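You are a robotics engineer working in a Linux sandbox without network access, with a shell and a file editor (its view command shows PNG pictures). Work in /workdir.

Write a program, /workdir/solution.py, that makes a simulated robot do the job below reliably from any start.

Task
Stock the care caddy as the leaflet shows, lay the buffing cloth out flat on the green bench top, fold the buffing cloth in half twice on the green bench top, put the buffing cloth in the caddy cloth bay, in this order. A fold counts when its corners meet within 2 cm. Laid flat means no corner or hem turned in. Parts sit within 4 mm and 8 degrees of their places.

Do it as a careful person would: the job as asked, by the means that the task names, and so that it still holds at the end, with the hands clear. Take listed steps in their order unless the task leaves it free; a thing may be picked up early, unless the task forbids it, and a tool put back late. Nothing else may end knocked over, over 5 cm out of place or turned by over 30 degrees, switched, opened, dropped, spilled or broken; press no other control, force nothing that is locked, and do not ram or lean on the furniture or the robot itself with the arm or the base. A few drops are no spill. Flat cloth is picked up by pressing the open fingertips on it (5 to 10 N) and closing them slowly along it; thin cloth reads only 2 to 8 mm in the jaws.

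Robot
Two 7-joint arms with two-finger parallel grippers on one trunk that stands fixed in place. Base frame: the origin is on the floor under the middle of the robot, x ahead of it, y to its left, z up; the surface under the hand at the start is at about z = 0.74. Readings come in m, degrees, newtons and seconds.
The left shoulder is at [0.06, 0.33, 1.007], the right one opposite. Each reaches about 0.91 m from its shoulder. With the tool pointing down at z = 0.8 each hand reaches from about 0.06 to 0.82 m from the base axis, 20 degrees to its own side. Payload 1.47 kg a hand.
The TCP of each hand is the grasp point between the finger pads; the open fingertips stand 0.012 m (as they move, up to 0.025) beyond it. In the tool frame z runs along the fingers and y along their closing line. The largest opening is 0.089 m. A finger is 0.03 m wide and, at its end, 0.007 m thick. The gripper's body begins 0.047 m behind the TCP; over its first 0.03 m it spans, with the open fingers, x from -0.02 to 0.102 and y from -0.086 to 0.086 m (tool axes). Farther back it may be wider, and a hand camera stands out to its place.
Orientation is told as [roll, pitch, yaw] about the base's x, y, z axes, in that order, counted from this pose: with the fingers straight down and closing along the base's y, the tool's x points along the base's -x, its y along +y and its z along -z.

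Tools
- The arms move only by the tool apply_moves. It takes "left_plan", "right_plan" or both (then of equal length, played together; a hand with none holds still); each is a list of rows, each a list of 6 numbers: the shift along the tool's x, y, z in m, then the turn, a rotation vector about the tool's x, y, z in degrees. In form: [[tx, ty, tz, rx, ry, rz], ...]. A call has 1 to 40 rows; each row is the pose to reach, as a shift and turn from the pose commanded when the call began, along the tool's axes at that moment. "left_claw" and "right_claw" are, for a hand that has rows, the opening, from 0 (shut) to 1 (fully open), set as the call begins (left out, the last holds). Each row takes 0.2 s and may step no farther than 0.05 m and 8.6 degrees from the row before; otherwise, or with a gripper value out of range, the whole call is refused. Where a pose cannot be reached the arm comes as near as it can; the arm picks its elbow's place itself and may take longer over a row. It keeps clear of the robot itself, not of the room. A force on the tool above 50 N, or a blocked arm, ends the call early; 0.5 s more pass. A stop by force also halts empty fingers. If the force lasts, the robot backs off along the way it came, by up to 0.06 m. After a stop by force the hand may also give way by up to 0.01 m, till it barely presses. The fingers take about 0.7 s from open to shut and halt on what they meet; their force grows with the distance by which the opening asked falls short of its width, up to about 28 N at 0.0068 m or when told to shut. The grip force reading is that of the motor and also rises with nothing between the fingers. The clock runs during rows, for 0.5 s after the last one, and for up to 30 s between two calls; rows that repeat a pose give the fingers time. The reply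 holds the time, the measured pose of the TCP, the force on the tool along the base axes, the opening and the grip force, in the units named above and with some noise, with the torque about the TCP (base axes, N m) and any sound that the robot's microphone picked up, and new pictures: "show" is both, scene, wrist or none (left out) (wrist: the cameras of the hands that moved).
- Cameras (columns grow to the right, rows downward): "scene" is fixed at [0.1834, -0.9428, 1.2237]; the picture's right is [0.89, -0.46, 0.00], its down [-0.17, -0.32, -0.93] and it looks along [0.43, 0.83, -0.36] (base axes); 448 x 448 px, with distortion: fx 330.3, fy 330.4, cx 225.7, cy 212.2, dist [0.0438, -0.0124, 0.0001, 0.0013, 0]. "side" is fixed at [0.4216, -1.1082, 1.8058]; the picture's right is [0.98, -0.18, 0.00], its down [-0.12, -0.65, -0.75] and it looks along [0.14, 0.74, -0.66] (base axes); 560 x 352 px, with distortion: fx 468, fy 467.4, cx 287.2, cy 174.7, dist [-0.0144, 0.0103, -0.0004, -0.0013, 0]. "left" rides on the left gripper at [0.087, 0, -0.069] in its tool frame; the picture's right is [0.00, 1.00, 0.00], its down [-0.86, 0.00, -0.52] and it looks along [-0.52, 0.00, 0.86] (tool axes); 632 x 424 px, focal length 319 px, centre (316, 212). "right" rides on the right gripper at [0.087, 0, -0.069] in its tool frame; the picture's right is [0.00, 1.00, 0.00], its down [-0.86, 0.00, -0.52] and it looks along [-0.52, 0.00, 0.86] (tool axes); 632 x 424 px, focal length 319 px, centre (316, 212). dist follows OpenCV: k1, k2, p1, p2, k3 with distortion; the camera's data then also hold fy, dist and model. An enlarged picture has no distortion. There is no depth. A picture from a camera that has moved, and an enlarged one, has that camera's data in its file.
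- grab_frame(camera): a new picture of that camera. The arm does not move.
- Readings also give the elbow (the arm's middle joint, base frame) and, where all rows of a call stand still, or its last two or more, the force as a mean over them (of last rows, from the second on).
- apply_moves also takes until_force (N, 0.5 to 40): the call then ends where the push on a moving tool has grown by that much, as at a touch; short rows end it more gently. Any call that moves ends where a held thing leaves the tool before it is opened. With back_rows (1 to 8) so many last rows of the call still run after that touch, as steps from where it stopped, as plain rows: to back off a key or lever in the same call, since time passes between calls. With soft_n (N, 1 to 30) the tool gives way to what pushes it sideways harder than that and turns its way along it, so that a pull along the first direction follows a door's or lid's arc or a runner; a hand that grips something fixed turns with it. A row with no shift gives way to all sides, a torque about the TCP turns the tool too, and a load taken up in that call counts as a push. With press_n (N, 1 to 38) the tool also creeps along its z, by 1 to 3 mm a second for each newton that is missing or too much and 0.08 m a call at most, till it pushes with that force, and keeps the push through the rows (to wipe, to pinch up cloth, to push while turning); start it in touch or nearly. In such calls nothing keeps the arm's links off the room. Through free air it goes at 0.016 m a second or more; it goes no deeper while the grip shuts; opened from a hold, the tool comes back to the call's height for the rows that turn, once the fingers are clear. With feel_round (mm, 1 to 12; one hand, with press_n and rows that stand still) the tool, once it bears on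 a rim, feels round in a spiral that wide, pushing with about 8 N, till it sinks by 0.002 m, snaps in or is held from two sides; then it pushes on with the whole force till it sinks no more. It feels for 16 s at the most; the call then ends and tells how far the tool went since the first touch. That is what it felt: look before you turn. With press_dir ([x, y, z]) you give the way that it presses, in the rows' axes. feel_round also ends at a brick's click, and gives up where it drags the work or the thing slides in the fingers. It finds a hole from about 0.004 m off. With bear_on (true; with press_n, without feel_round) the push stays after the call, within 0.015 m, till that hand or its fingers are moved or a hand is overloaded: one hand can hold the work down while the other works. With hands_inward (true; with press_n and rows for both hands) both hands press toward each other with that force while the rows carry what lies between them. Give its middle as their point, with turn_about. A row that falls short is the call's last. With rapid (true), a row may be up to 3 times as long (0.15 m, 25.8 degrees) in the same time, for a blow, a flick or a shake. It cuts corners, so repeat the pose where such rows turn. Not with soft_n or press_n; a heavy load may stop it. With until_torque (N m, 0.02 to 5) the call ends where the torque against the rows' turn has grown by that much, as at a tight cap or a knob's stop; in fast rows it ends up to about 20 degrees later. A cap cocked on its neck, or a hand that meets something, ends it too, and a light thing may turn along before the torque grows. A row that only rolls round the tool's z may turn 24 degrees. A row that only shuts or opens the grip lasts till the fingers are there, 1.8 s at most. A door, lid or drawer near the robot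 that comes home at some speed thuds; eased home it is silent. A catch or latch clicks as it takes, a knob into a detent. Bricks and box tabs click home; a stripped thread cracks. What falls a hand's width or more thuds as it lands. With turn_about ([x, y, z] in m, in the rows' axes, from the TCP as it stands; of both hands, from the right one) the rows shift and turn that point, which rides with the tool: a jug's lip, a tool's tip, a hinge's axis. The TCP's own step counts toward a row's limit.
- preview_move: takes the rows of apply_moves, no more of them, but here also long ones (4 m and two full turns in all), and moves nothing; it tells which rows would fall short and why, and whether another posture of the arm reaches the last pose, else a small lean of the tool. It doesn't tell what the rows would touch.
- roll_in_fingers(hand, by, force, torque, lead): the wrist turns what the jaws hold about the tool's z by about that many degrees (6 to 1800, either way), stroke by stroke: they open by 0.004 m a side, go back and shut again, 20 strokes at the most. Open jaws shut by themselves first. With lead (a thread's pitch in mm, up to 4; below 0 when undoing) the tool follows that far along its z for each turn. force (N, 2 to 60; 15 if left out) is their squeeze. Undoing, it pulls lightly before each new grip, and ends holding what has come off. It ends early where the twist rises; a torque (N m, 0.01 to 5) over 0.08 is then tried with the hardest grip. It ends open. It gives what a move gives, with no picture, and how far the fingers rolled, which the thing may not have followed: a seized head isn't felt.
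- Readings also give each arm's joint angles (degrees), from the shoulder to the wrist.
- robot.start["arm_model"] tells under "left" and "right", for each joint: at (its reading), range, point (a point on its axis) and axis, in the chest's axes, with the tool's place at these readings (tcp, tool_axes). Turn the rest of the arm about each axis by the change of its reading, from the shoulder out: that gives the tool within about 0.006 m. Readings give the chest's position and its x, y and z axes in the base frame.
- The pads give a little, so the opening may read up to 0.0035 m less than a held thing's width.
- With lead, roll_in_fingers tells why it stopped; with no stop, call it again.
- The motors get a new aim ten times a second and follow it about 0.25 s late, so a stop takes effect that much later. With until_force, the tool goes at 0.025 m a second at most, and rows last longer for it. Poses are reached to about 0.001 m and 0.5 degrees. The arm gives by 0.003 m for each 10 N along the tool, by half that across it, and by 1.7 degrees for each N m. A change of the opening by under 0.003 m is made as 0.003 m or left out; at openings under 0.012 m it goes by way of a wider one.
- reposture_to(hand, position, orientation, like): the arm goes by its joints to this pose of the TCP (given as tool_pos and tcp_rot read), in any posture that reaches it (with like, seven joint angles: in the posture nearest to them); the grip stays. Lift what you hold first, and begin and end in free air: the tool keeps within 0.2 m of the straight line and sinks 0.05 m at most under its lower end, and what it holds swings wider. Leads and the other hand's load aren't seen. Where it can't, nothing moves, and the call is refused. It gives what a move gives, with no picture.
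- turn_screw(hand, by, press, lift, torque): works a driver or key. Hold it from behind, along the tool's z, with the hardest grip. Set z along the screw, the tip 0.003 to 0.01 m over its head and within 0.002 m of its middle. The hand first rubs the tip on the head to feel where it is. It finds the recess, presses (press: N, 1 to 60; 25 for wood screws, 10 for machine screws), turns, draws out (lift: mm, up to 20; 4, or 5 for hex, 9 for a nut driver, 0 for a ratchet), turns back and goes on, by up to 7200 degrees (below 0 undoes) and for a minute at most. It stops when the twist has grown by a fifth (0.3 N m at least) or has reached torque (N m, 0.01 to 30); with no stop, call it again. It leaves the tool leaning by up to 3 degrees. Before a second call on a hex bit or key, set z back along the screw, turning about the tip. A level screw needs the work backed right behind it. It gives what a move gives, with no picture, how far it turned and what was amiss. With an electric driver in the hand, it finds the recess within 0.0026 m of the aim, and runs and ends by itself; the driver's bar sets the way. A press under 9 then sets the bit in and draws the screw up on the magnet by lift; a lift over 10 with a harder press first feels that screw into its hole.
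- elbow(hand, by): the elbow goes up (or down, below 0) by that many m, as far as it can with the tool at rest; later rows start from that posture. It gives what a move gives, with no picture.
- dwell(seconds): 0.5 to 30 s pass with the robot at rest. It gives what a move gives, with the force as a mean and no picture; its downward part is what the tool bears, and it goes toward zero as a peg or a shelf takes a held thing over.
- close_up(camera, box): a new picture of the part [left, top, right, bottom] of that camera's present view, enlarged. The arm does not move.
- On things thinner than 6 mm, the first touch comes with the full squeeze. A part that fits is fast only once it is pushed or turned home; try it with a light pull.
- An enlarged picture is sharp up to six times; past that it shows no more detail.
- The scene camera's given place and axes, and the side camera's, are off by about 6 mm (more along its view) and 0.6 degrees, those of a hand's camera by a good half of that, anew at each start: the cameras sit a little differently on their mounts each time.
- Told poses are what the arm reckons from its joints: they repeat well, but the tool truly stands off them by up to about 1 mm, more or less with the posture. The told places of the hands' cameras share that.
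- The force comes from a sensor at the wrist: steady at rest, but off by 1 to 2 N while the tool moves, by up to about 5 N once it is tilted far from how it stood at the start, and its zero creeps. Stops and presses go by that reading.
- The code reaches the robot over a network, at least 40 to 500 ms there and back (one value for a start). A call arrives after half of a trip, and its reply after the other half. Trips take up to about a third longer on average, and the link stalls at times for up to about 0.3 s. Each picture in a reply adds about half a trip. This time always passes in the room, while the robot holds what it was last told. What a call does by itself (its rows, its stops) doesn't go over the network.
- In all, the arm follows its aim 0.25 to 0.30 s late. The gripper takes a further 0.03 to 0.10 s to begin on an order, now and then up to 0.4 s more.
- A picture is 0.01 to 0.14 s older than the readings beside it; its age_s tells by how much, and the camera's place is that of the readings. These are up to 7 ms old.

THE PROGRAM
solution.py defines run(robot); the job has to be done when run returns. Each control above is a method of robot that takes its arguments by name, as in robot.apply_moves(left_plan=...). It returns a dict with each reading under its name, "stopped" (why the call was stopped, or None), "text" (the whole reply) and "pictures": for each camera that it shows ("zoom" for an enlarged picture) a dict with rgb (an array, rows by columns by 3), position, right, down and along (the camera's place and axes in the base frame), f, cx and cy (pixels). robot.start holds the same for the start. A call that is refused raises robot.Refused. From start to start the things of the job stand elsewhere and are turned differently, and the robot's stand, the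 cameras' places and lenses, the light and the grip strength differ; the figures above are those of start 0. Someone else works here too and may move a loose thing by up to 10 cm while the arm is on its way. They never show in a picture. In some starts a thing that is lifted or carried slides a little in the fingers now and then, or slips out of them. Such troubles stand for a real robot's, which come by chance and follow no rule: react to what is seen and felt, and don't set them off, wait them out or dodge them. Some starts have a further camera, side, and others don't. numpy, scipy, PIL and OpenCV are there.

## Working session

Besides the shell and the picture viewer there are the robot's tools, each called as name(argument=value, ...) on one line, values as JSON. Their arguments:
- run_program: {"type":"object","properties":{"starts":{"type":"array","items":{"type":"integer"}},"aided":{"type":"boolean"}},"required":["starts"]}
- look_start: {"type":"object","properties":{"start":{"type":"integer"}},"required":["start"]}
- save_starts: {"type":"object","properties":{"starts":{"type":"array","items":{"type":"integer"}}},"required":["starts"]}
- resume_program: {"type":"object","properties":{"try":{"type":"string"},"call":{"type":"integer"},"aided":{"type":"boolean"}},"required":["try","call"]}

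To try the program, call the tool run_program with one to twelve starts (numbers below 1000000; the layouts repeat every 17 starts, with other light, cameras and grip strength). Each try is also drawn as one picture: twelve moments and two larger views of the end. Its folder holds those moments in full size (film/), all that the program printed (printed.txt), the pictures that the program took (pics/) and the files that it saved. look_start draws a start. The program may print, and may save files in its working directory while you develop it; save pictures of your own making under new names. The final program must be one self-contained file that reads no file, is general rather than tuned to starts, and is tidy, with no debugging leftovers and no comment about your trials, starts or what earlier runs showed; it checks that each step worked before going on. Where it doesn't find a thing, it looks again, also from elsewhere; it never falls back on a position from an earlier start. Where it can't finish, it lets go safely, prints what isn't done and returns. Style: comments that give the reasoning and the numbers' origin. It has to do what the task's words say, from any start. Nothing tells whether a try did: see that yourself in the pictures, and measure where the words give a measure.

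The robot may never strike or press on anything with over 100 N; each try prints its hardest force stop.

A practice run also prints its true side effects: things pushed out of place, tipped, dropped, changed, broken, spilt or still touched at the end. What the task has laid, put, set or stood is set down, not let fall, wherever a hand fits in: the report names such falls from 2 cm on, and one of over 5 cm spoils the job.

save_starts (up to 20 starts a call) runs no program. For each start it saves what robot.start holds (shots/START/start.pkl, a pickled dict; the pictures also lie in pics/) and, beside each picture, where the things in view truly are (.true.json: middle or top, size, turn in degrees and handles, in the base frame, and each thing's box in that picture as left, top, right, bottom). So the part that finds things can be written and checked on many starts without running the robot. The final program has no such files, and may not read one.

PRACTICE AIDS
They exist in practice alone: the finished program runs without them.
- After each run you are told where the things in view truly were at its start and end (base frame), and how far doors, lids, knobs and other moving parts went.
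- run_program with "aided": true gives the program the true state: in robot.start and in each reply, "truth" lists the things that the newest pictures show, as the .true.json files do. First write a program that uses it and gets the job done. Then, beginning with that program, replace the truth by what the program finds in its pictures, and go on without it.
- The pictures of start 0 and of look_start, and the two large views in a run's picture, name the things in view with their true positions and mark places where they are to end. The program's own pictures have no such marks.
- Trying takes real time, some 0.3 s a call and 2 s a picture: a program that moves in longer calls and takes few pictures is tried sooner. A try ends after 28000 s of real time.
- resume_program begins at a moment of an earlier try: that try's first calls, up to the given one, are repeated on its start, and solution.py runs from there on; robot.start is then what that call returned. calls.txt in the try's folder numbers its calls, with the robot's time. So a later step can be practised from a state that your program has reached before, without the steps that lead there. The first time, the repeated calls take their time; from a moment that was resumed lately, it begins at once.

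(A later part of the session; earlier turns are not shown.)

View /workdir/v/a.png

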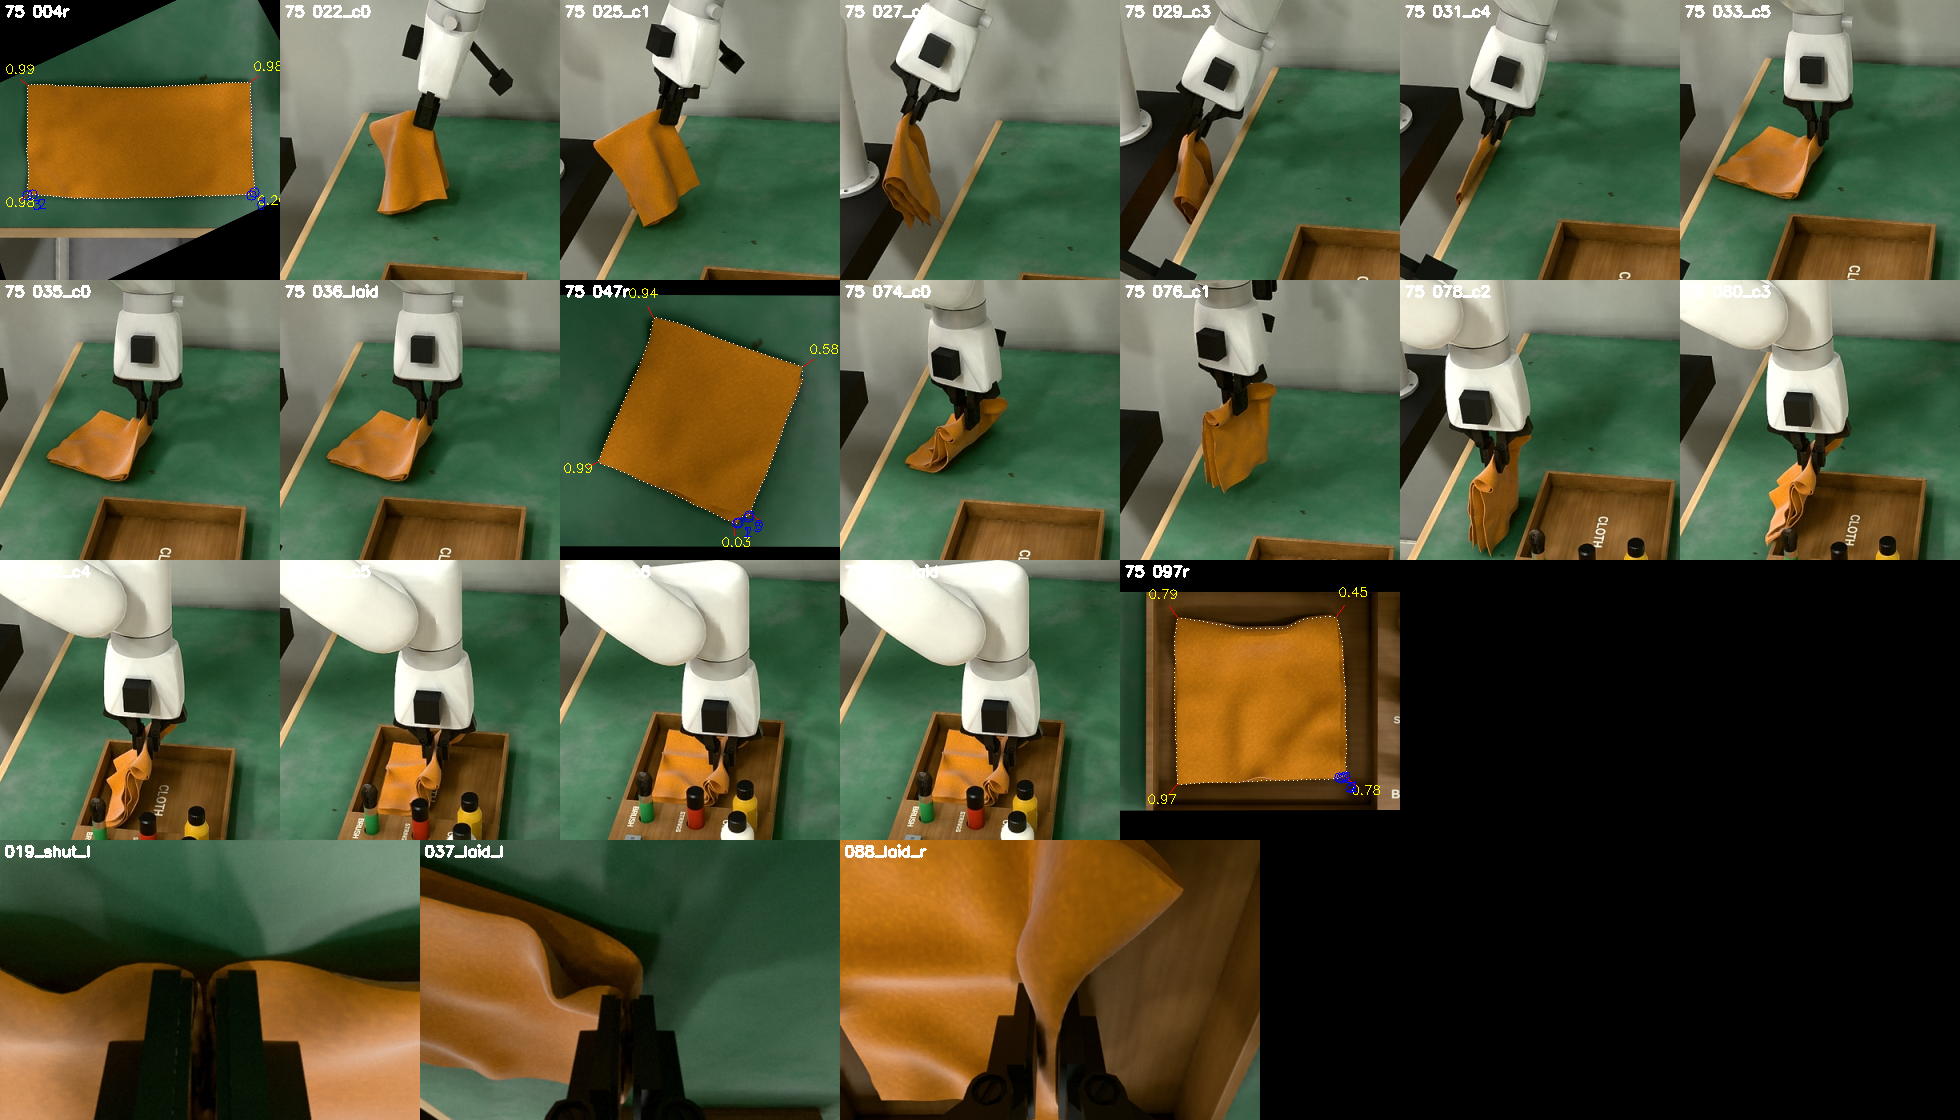

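```bash
cd /workdir; N=330 TOP=1 python3 dev/story.py 114/90:380:420 114/85:390:426 114/93:270:312 >/dev/null; grep -n -A8 " away " runs/114_start90/log.txt | cut -c1-200
```

```text
106:#397 t=749 away [498, 146, 740] [0, 2]
107-#409 t=768 scoop r[445, 146, 744] yaw272 ln2 sw-1 F[1.3, -0.2, 5.5] w11.6
108-#410 t=775 laid r[550, -87, 754] yaw270 ln0 sw4 F[-0.1, 0.1, 2.0] w11.6
109-#419 t=786 LOOK folds=2 open=0.23 whole=True bay=1 neat=0 sides [147, 149, 121, 146] stray 10 mid [514, -85] truth [[451, -159, 747], [448, -157, 748], [460, -165, 751], [439, -112, 760]] 0.24 0.7
110-#422 t=792 trail [450, -151, 754] [45, 1000, 2]
111-#428 t=808 shut l[479, -131, 753] yaw158 ln10 sw-55 F[0.7, 1.6, 2.5] w3.6
112-#432 t=818 trailed l[453, 380, 756] yaw170 ln0 sw-44 F[0.0, 0.3, -0.2] w3.6
113-#436 t=824 LOOK folds=None open=0.23 whole=False bay=0 neat=0 sides [102, 261, 113, 170] stray 27 mid [439, 278] truth [[401, 156, 741], [416, 367, 744], [426, 360, 744], [404, 156, 747]] 0.24 0.7
114-#436 t=824 drawn l[453, 379, 756] yaw170 ln0 sw-44 F[-0.1, 0.3, -0.3] w3.2 [229, 224, 220] [29, 229, 227] [6, 182, 171]
```

View /workdir/v/a.png

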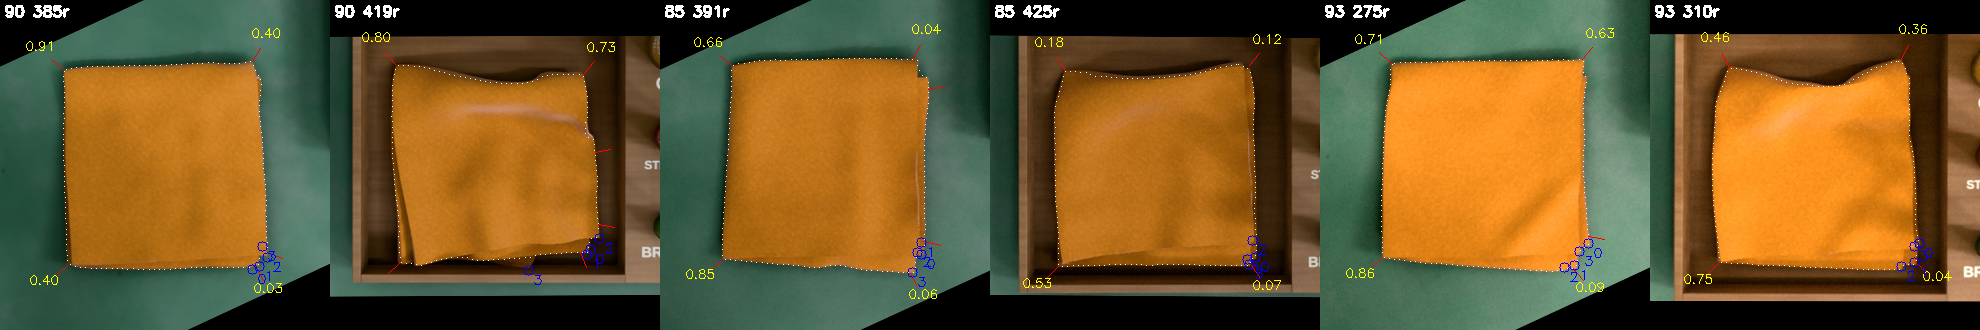

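```bash
cd /workdir && cp -r dev dev_bak17 && wc -l dev/*.py | tail -40 && sed -n 1,430p dev/g_cloth.py
```

```text
    17 dev/t_why4.py
    12 dev/t_wood.py
     6 dev/t_ws.py
     1 dev/v.py
    25 dev/wp.py
    21 dev/wr.py
    25 dev/x0.py
    14 dev/x1.py
    10 dev/x10.py
    32 dev/x11.py
    14 dev/x12.py
    11 dev/x13.py
    14 dev/x14.py
    14 dev/x15.py
    10 dev/x16.py
    18 dev/x17.py
    22 dev/x18.py
    32 dev/x19.py
    21 dev/x2.py
    22 dev/x20.py
    25 dev/x21.py
    10 dev/x22.py
    55 dev/x23.py
    36 dev/x24.py
    68 dev/x25.py
    16 dev/x26.py
    37 dev/x27.py
    95 dev/x28.py
    15 dev/x29.py
    28 dev/x3.py
    25 dev/x30.py
    17 dev/x31.py
    27 dev/x4.py
    36 dev/x5.py
    32 dev/x6.py
     9 dev/x7.py
    23 dev/x8.py
    18 dev/x9.py
    10 dev/xs.py
  5098 total


# ---------------------------------------------------------------------------
# Handling the cloth
# ---------------------------------------------------------------------------
def fingertips(point, rot):
    """The hand's pose with its nearly shut fingertips at that point. When it leans,
    the tips (0.03 by 0.024 m) come lowest with one corner, so that goes there."""
    low = -np.sign(rot[2, 0]) * rot[:, 0]
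    corner = at(min(0.011, 0.065 * abs(low[2])) * low, 0.014 * low[2] - 0.012 * abs(rot[2, 1]))
    return point - tip_length(0.01) * rot[:, 2] - corner, rot


def part_of(paths, first, last):
    return {hand: path[first:last] for hand, path in paths.items()}


class Fingers:
    """Plans and makes the hands' moves with the cloth. A path is a list of poses: above the
    place where the fingers take hold, on that place, and then on to where they let go."""

    BITE = 0.045        # the fingers are set down this far apart: a much shorter span will not buckle
    PRESS = 7.0         # N, of the 5 to 10 that the task gives
    WIDE, FIRM = 0.061, 13.0        # the same for two layers: they take a longer span, and the lower one more grip
    LIGHT = 2.5         # N: too little to drag the lower of two layers along
    BESIDE = 0.008      # a finger that is to miss the cloth is set down this far from its edge
    BARE = 0.001        # the jaws read more than this on any cloth,
    PLEAT = 0.0018      # more than this on a pleat,
    SINGLE = 0.0037     # and no more than this on a pleat of one layer
    DOUBLE = 0.0028     # and more than this on a pleat of two
    LAYER = 0.0014      # the height of a layer under a fingertip
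    # For a scoop of so many layers: the push (N), the most that the hand is tipped (radians), and the
    # range of the jaws' reading. The edge comes up as a pleat or, half as thick, upright.
    SCOOPS = {1: (5, 0.03, 0.0012, 0.0048), 2: (7, 0.12, 0.0023, 0.0068), 4: (6, 0.035, 0.005, 0.02)}
    BENT = np.radians(36)       # an elbow that is bent less leaves the arm no reach in reserve

    def __init__(self, bench):
        self.bench, self.rig = bench, bench.rig
        self.front = bench.caddy.pose[0] - 0.25 if bench.front is None else bench.front
        self.holding = []       # the hands that have the cloth

    def fingertip(self, hand):
        pos, rot = self.rig.pose(hand)
        return pos + tip_length(0.01) * rot[:, 2]

    def held(self, hands=None):
        return all(self.rig.opening(hand) > self.BARE for hand in hands or self.holding)

    # -- planning -----------------------------------------------------------------------
    def clear(self, pose, opening):
        hand, (pos, rot) = hand_points(opening, 0.02), pose
        # `fingertips` has reckoned with the length of the shut fingers.
        pos = pos + (tip_length(0.01) - tip_length(opening)) * rot[:, 2]
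        points = pos + hand @ rot.T
        # The caddy's place is known to some 3 mm; a finger that is lower than its rim keeps twice that from it.
        rim = self.bench.caddy.distance(at((0, 0), Caddy.TOP - 0.008) + points[points[:, 2] < Caddy.TOP - 0.006] * (1, 1, 0))
        return (self.bench.clearance(hand, [(pos + 0.004 * UP, rot)]) > 0.002 and rim.min(initial=1) > 0.006
                and all(block.distance(points).min() > 0.012 for block in self.rig.obstacles))

    def reach(self, hand, point, yaw, opening, partner, least):
        """The pose with the fingertips at the point, leant as little as its reach and the room allow; or None. To press
        on the cloth both fingertips have to be level, so there it leans only about the closing line. With the other hand close by
        at the heading `partner`, the wrist leans away from it, by `least` degrees at least; and away from the trunk, to spare the elbow."""
        rig, outward = self.rig, at(point - self.rig.chain[hand].shoulder, 0)
        toward = bearing(outward) + 180 * (np.linalg.norm(outward) < 0.45) if partner is None else partner
        tilt = 0 if partner is None else np.radians(np.interp(point[0], (0.2, 0.4), (30, 0))) * abs(heading(partner)[1])
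        if point[2] < self.bench.caddy.height(point) + 0.003:
            toward, tilt = yaw + 180 * (abs(wrap(toward - yaw)) > 90), 0
        for lean in range(least, 41, 10):
            pose = fingertips(point, turn(heading(90), tilt) @ attitude(yaw, lean, toward))
            q = rig.chain[hand].posture(*pose, rig.SWIVELS[hand][0])
            if q is None or q[3] < self.BENT or rig.off_the_room(*rig.chain[hand].spheres(q)) < 0.012:
                continue
            if rig.slack({hand: q}, [hand]) > 0.04 and self.clear(pose, opening):
                return pose
        return None

    def route(self, hand, points, yaw, turned=0.0, openings=(BITE, 0.02), partner=None, least=0, turning=(1, 3)):
        """The path on which a hand comes down on the first point and goes through the others, turning by so many degrees
        between the two poses that `turning` numbers; or None. The openings are those at the first point and at the last."""
        poses = []
        aside = (0, -0.07 * (hand == "right" and "left" in self.holding), 0)     # from under the left forearm
        for i, point in enumerate([at(points[0], HOVER - 0.04) + aside] + points):
            by = np.interp(i, turning, (0, turned))
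            opening = openings[0] if i < 2 else openings[1] if i == len(points) else 0.01
            poses.append(self.reach(hand, point, yaw + by, opening, None if partner is None else partner + by, least))
            if poses[-1] is None or points[0][0] < self.front + 0.005:
                return None
        return poses

    def routes(self, hand, points, closing, *args, **options):
        """The paths for fingers that close along that heading, with the camera on either side; the more upright first."""
        yaws = sorted((closing + 90, closing - 90), key=lambda yaw: abs(wrap(yaw - 205)))
        routes = filter(None, (self.route(hand, points, yaw, *args, **options) for yaw in yaws))
        return sorted(routes, key=lambda poses: round(poses[1][1][2, 2], 1))

    def plan(self, routes):
        """Of each hand's routes, the first that go together, and the joint angles to begin them with."""
        for order in sorted(itertools.product(*(range(len(r)) for r in routes.values())), key=sum):
            paths = {hand: routes[hand][i] for hand, i in zip(routes, order)}
            joints = self.rig.rehearse(paths)
            if joints is not None:
                return paths, joints
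        return None

    def plan_for_one(self, points, *args, **options):
        """A plan for the hand that stays more upright on its way through the points; or None."""
        options = [(round(path[1][1][2, 2] + path[-1][1][2, 2], 2), hand, path) for hand in HANDS[::-1]
                   for path in self.routes(hand, points, *args, **options)]
        for _, hand, path in sorted(options, key=lambda o: o[0]):
            self.bench.park(OTHER[hand])
            plan = self.plan({hand: [path]})
            if plan is not None:
                return plan
        return None

    # -- taking hold ----------------------------------------------------------------------
    def bring(self, paths, joints, bite):
        """Bring the fingertips, that far open, to 0.02 m above the paths' second poses."""
        bench, rig = self.bench, self.rig
        hands = [hand for hand in HANDS[::-1] if hand in paths]

        def travel(order):
            for hand in order:
                for raised in (0, 0.15, 0):
                    bench.travel(hand, (paths[hand][0][0] + raised * UP, paths[hand][0][1]), grip=bite)
                    if rig.swing_elbow(hand, joints[hand]) and not raised:
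                        break

        try:
            travel(hands)
        except Failed:      # the hand that came first is in the other's way
            if self.holding:
                raise
            bench.park("right")
            travel(hands[::-1])
        rig.play(self.above(paths, bite, 0.02), step=0.03)

    @staticmethod
    def above(paths, bite, height):
        return {hand: [(path[1][0] + (height + tip_length(bite) - tip_length(0.01)) * UP, path[1][1])] for hand, path in paths.items()}

    def touch(self, paths, bite, press):
        self.rig.play(self.above(paths, bite, 0.003), step=0.005, until_force=4)
        self.holding = self.holding + list(paths)
        self.rig.grip(list(paths), bite, rows=4, press_n=press)

    def press_on(self, paths, joints, bite, press):
        """Set the open fingertips on the cloth, at the paths' second poses."""
        self.bring(paths, joints, bite)
        self.touch(paths, bite, press)

    def pinch(self, paths, joints, press, thickest=1.0):
        """Pinch up the cloth from above. False, with the cloth smoothed down again and the hands
        clear, if a hand has nothing, or only the bare hem, which would slip out; or too much."""
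        rig, hands = self.rig, list(paths)
        self.press_on(paths, joints, self.BITE, press)
        rig.grip(hands, 0.0, rows=5, press_n=press)
        self.debug("shut", hands)
        empty = [hand for hand in hands if rig.opening(hand) <= self.PLEAT]
        if empty and press == self.LIGHT:
            for opening in (self.BITE, 0.0):
                rig.grip(empty, opening, rows=5, press_n=self.PRESS)
            self.debug("shut", hands)
        if all(self.PLEAT < rig.opening(hand) <= thickest for hand in hands):
            return True
        rig.grip(hands, self.BITE, rows=4, press_n=3)
        self.lift_off(hands)
        return False

    def pinch_double(self, paths, joints):
        """Pinch up both layers at a fold. It is pressed hard till it has buckled. False, with the hand clear, if it has not."""
        (hand,), still = paths, np.zeros(3)
        self.press_on(paths, joints, self.WIDE, self.FIRM)
        self.slide({hand: still}, self.WIDE - np.array([0, 0.005, 0.013, 0.025]), self.FIRM)
        self.debug("ridge", [hand])
        self.slide({hand: still}, np.linspace(self.WIDE - 0.025, 0.013, 3), 6)
        self.rig.grip(hand, 0.0, rows=5, press_n=6)
        self.debug("shut", [hand])
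        if self.rig.opening(hand) > self.DOUBLE:
            return True
        self.slide({hand: still}, np.linspace(0.012, self.WIDE + 0.01, 4), 5)
        self.lift_off()
        return False

    def slide(self, stays, openings, press, rotation=None):
        """Go from the first of these openings through the others, pressing on the cloth. Of each hand, the
        finger on the side `stays` remains where it is. `rotation` gives the hand's axes at each opening."""
        rig = self.rig
        for before, opening in zip(openings, openings[1:]):
            paths = {}
            for hand, stay in stays.items():
                pos, rot = rig.pose(hand)
                side, after = np.sign(rot[:, 1] @ stay) / 2, rot if rotation is None else rotation(hand, opening)
                finger = pos + rot @ (0, side * before, tip_length(before))
                paths[hand] = [(finger - after @ (0, side * opening, tip_length(opening)), after)]
            rig.play(paths, step=0.011, grip=opening, hold=1, anyway=True, press_n=press)

    def scoop_point(self, edge, inward, taken):
        return at(edge + (taken - self.BESIDE) / 2 * inward, BENCH)

    def scoop(self, plan, inwards, taken, layers):
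        """Pinch up all the layers at an edge; from above, a pinch gets the top one alone. One finger holds them down, and
        the other, set on the bench beside the edge, pushes them up into a pleat. False, with the hands clear, if that fails."""
        rig, bite, (paths, joints), hands = self.rig, taken + self.BESIDE, plan, list(inwards)
        press, steepest, thinnest, thickest = self.SCOOPS[layers]

        def tipped(hand, opening):
            """So that the outer finger stays on the bench, lower than the inner one by the layers' height."""
            angle = min(layers * self.LAYER / (opening + 0.007), steepest)
            return turn(np.cross(inwards[hand], UP), angle) @ paths[hand][1][1]

        down = {hand: [path[0], (path[1][0] + tip_length(bite) * (path[1][1] - tipped(hand, bite))[:, 2], tipped(hand, bite))]
                for hand, path in paths.items()}
        self.press_on(down, joints, bite, press)
        self.slide(inwards, np.linspace(bite, 0, int(bite / 0.01) + 2), press, tipped)
        rig.grip(hands, 0, rows=4, press_n=press)
        self.debug("scoop", hands)
        # The hem may butt on the outer finger and prop the jaws open. Met aslant, it folds.
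        for hand, twist in itertools.product(hands, (20, -20)):
            if rig.opening(hand) > thickest:
                rig.grip(hand, 0.02, rows=3, press_n=2)
                rot = turn(UP, np.radians(twist)) @ tipped(hand, 0.02)
                rig.go(hand, self.fingertip(hand) - tip_length(0.01) * rot[:, 2], rot, anyway=True)
                rig.grip(hand, 0, rows=5, press_n=press)
                self.debug("scoop", [hand])
        if all(thinnest < rig.opening(hand) <= thickest for hand in hands):
            return True
        self.undo(inwards, taken)
        return False

    def undo(self, inwards, taken):
        """Open from a scoop as it was shut, which spreads the pleat out again."""
        self.slide(inwards, np.linspace(0.012, taken + self.BESIDE + 0.01, 4), 3)
        self.lift_off()

    def feel(self, plan):
        """The heights of the shut fingertips pressed on each place of the path. Each layer under them adds to it."""
        rig, ((hand, path),), heights = self.rig, plan[0].items(), []
        self.press_on(*plan, bite=0.0, press=5)
        for pos, rot in path[1:]:
            if heights:
                rig.insist({hand: [(rig.pose(hand)[0] + 0.03 * UP, rot), (pos + 0.03 * UP, rot), (pos + 0.012 * UP, rot)]}, step=0.03)
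                rig.go(hand, pos, rot, step=0.005, until_force=4, anyway=True)
            rig.grip(hand, 0.0, rows=5, press_n=5)
            heights.append(rig.pose(hand)[0][2] - pos[2])
        self.lift_off()
        return heights

    # -- carrying and letting go ----------------------------------------------------------
    def carry(self, paths, step=0.02):
        """Move the hands that hold the cloth. Where it slips from one, they go on all the same:
        every path ends with the cloth on the bench, well back from the edge."""
        for _ in range(3):
            if not self.rig.prepare(paths):
                raise Failed("the arms have no clear way with the cloth")
            stopped = self.rig.play(paths, step=step)["stopped"]
            self.debug("carried", list(paths))
            if not stopped:
                return
            if self.held():
                break
            paths = part_of(paths, -2, None)
        raise Failed("an arm was stopped with the cloth")

    def unroll(self, paths, pat=False):
        """Open a little, and go on to the paths' last poses: the finger that trails pushes the pleat over."""
        hands = list(paths)
        self.debug("laid", hands)
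        self.rig.grip(hands, 0.02, rows=2)
        self.rig.insist(part_of(paths, -1, None), step=0.01)
        if pat:
            self.rig.grip(hands, 0.02, rows=6, press_n=self.PRESS)
        self.lift_off(hands)

    def lift_off(self, hands=None):
        rig, hands = self.rig, hands or self.holding
        self.holding = [hand for hand in self.holding if hand not in hands]
        paths = {}
        for hand in hands:
            # A wrist at full stretch cannot rise; leaning the fingers outward brings it nearer.
            pos, rot = rig.pose(hand)
            lean = np.clip(np.radians(55) - rig.joints()[hand][3], 0, 0.2)
            paths[hand] = [(pos + 0.05 * UP, turn(unit(np.cross(pos - rig.chain[hand].shoulder, UP)), lean) @ rot)]
        rig.insist(paths, step=0.02)

    def set_down(self):
        """Lower what the hands still hold onto the bench, and let it go."""
        rig = self.rig
        for hand in self.holding:
            pos, rot = rig.pose(hand)
            path = {hand: [fingertips(at((max(pos[0], self.front + 0.1), pos[1]), self.bench.caddy.height(pos) + 0.02), rot)]}
            if path[hand][0][0][2] < pos[2] and rig.prepare(path):
                rig.play(path, step=0.02, until_force=8)
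        if self.holding:
            rig.grip(self.holding, self.BITE, rows=2)
            self.lift_off()


class Cloth(Fingers):
    """Lays the cloth flat, folds it and puts it away, with a look at it between any two moves.

    A pinch leaves a pleat in the jaws. So a hem is always carried over the rest of the cloth, which then trails
    behind the hands, and they go on when they have opened: the pleat unrolls forward, and no hem stays turned in."""

    HANGING = SIDE - Fingers.BITE               # from a pinch at a hem, so much hangs; the rest is in the jaws
    DRAWN = SIDE * np.sqrt(2) - Fingers.BITE    # and so much from a pinch at a corner

    def __init__(self, bench):
        super().__init__(bench)
        # The cloth's place is on the green top between the caddy and the wall, with room for a finger
        # all round. `near` is the x of its near hem, where the elbows still bend well, and `right` the y of its right one.
        self.near = max(self.front + 0.033, 0.29)
        self.right = 0.05 + max(bench.caddy.point((s * Caddy.HALF[0], Caddy.HALF[1]), 0)[1] for s in (1, -1))
        self.middle = np.array([self.near + SIDE / 2, self.right + SIDE / 2, BENCH])
        # Drawn up over the bench's edge, 0.02 m in front of the green top, a hanging hem is combed
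        # straight. The hands lower it at this x, as far out as the robot's own stand leaves room.
        self.edge = max(self.front - 0.055, 0.19)
        self.aside = max(self.right - 0.13, 0)      # close to its shoulder, the left arm is cramped any farther left
        self.spot = self.middle + (0.06, 0.03, 0)      # where to look for it first
        self.spent = []         # since it was last moved: points by which it could not be taken,
        self.wiped = []         # where it was wiped (from its middle) with its area before that,
        self.shifts = 0         # how often it has been slid along,
        self.misses = 0         # and how often a scoop has been tried at it
        self.known = []         # where its own corners are known to lie
        self.cornered = []      # the hands that hold it by one of its own corners, the surest last
        self.joins = 0          # how often a hand has reached for it since both were free
        self.way = heading(0)   # the way along which it was last trailed
        self.rest = None        # the path on which a hand that has kept its hold would have let go
        self.opened = False     # whether it lay mostly open already before it was last laid
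        self.folds = None       # how often it has been folded since it lay flat; None if it is in disorder
        self.spines = []        # the ways that its folds face

    def moved(self, spot):
        self.spot, self.rest = spot, None
        self.spent, self.wiped, self.known, self.shifts, self.misses = [], [], [], 0, 0

    # -- seeing -------------------------------------------------------------------
    def viewpoint(self, hand, spot):
        """A pose of that hand whose camera has the spot half a metre below it and 8 degrees
        above its axis, which is the middle of what the fingers leave free; or None."""
        own = heading(90 if hand == "left" else -90)
        options = itertools.product((0, 0.08, 0.16, 0.24), (20, 30, 40, 10), (0.52, 0.45), (180, 180 - 25 * own[1]))
        for aside, lean, height, yaw in sorted(options, key=lambda o: np.hypot(o[0], 0.008 * (o[1] - 24)) - o[2]):
            rot = attitude(yaw, lean, yaw + 180)
            eye = at(spot, BENCH + height) + height * np.tan(np.radians(lean - 23)) * heading(yaw) + aside * own
            pose = eye - rot @ CAMERA_AT, rot
            joints = next(self.rig.postures({hand: pose}, choices=1, room=0.05), None)
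            if joints is not None and joints[hand][3] > self.BENT:
                return pose
        return None

    def hover(self, spot):
        """Bring a free hand's camera over the spot; the right one's is the better known. Gives that hand."""
        for hand in HANDS[::-1]:
            if hand not in self.holding:
                if not self.holding:
                    self.bench.park(OTHER[hand])
                pose = self.viewpoint(hand, spot)
                if pose is not None:
                    self.bench.travel(hand, pose, grip=FULL_OPENING, hold=1)
                    return hand
        raise Failed("no hand can get its camera over the cloth")

    def outline(self, hand, view, z):
        rig, other = self.rig, OTHER[hand]
        pos, rot = rig.pose(other)
        arm = [pos + box_points(box, 0.05) @ rot.T for box in hand_boxes(rig.opening(other))]
        arm += [centre + radius * np.vstack([np.eye(3), -np.eye(3)]) * 1.3
                for centre, radius in zip(*rig.chain[other].spheres(rig.joints()[other])) if radius]
        mask = view.without(arm, base=self.bench.mask(view))
        pixels = Outline.paint(view, mask, view.without([self.bench.caddy.corners()], base=np.ones_like(mask)) == 0)
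        return None if pixels is None else Outline(view, pixels, mask, z)

    def look(self):
        """The cloth's outline, from above and enlarged."""
        rig = self.rig
        for spot in (self.spot, self.middle, self.middle + (0.1, 0.15, 0), self.middle + (0, -0.25, 0)):
            for last in (False, False, True):
                z = self.bench.caddy.height(spot) + (0.002, 0.004, 0.008)[self.folds or 0]      # the height of its edges
                hand = self.hover(spot)
                view = hand_view(rig, hand)
                outline = self.outline(hand, view, z)
                if outline is None:
                    break
                if outline.whole or last or self.holding or np.linalg.norm((outline.middle - spot)[:2]) < 0.02:
                    self.spot = outline.middle
                    rows, columns = np.nonzero(outline.pixels)
                    box = np.clip([columns.min() - 14, rows.min() - 14, columns.max() + 14, rows.max() + 14],
                                  0, view.rgb.shape[1::-1] * 2)
                    view = hand_view(rig, hand, rig.call("close_up", camera=hand, box=box.tolist()))
                    return self.outline(hand, view, z) or outline
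                spot = outline.middle
        raise Failed("the cloth is not to be seen")

    def neat(self, outline, folds):
        """Whether this is the outline of the cloth lying flat (0), or in half once or twice. A hem
        turned in makes a side short. Corners 0.02 m apart make a side of the fold 0.01 m long."""
        corners, stray = outline.quadrangle()
        sides = np.linalg.norm(corners - np.roll(corners, 1, 0), axis=1)
        sizes = SIDE * np.array([(1, 1, 1, 1), (1, 0.5, 1, 0.5), (0.5, 0.5, 0.5, 0.5)][folds])
        off = min(np.abs(sides - np.roll(sizes, shift)).max() for shift in (0, 1))
        skew = abs(np.linalg.norm(corners[0] - corners[2]) - np.linalg.norm(corners[1] - corners[3]))
        return outline.whole and stray < (0.011, 0.016, 0.016)[folds] and off < (0.01, 0.014, 0.014)[folds] and skew < 0.02

    def loose_corners(self, outline):
        """The corners of the folded cloth's outline at which its own corners lie: those away from the folds."""
        corners = outline.quadrangle()[0]
        return corners[np.argsort(corners @ sum(self.spines[:self.folds]))[:3 - self.folds]]

    def stacked(self, outline):
        """Whether all four layers reach into the loose corner, which no picture from above can
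        tell. The fingertips are pressed on its last 0.014 m either way, and then farther in."""
        corners, (corner,) = outline.quadrangle()[0], self.loose_corners(outline)
        sides = sorted(corners - corner, key=np.linalg.norm)[1:3]
        for along, across in sorted(itertools.permutations(map(unit, sides)), key=lambda ways: abs(ways[0][0])):
            point = at(corner + 0.007 * along - 0.001 * across, self.bench.caddy.height(outline.centre))
            plan = self.plan_for_one([point, point + 0.03 * along + 0.04 * across], bearing(along), openings=(0.0, 0.0))
            if plan is not None:
                edge, within = self.feel(plan)
                self.debug("felt", [], (edge * 10, within * 10))
                return edge > within - 0.7 * self.LAYER
        return True

    def tips(self, outline):
        """The outline's tips. Where a fold ends it may look like a corner, so what is known counts for more."""
        tips = outline.tips()
        for tip in tips if len(self.known) else ():
            tip.merit = 1.0 if np.linalg.norm((self.known - tip.point)[:, :2], axis=1).min() < 0.025 else 0.1 * tip.merit
        return tips
```

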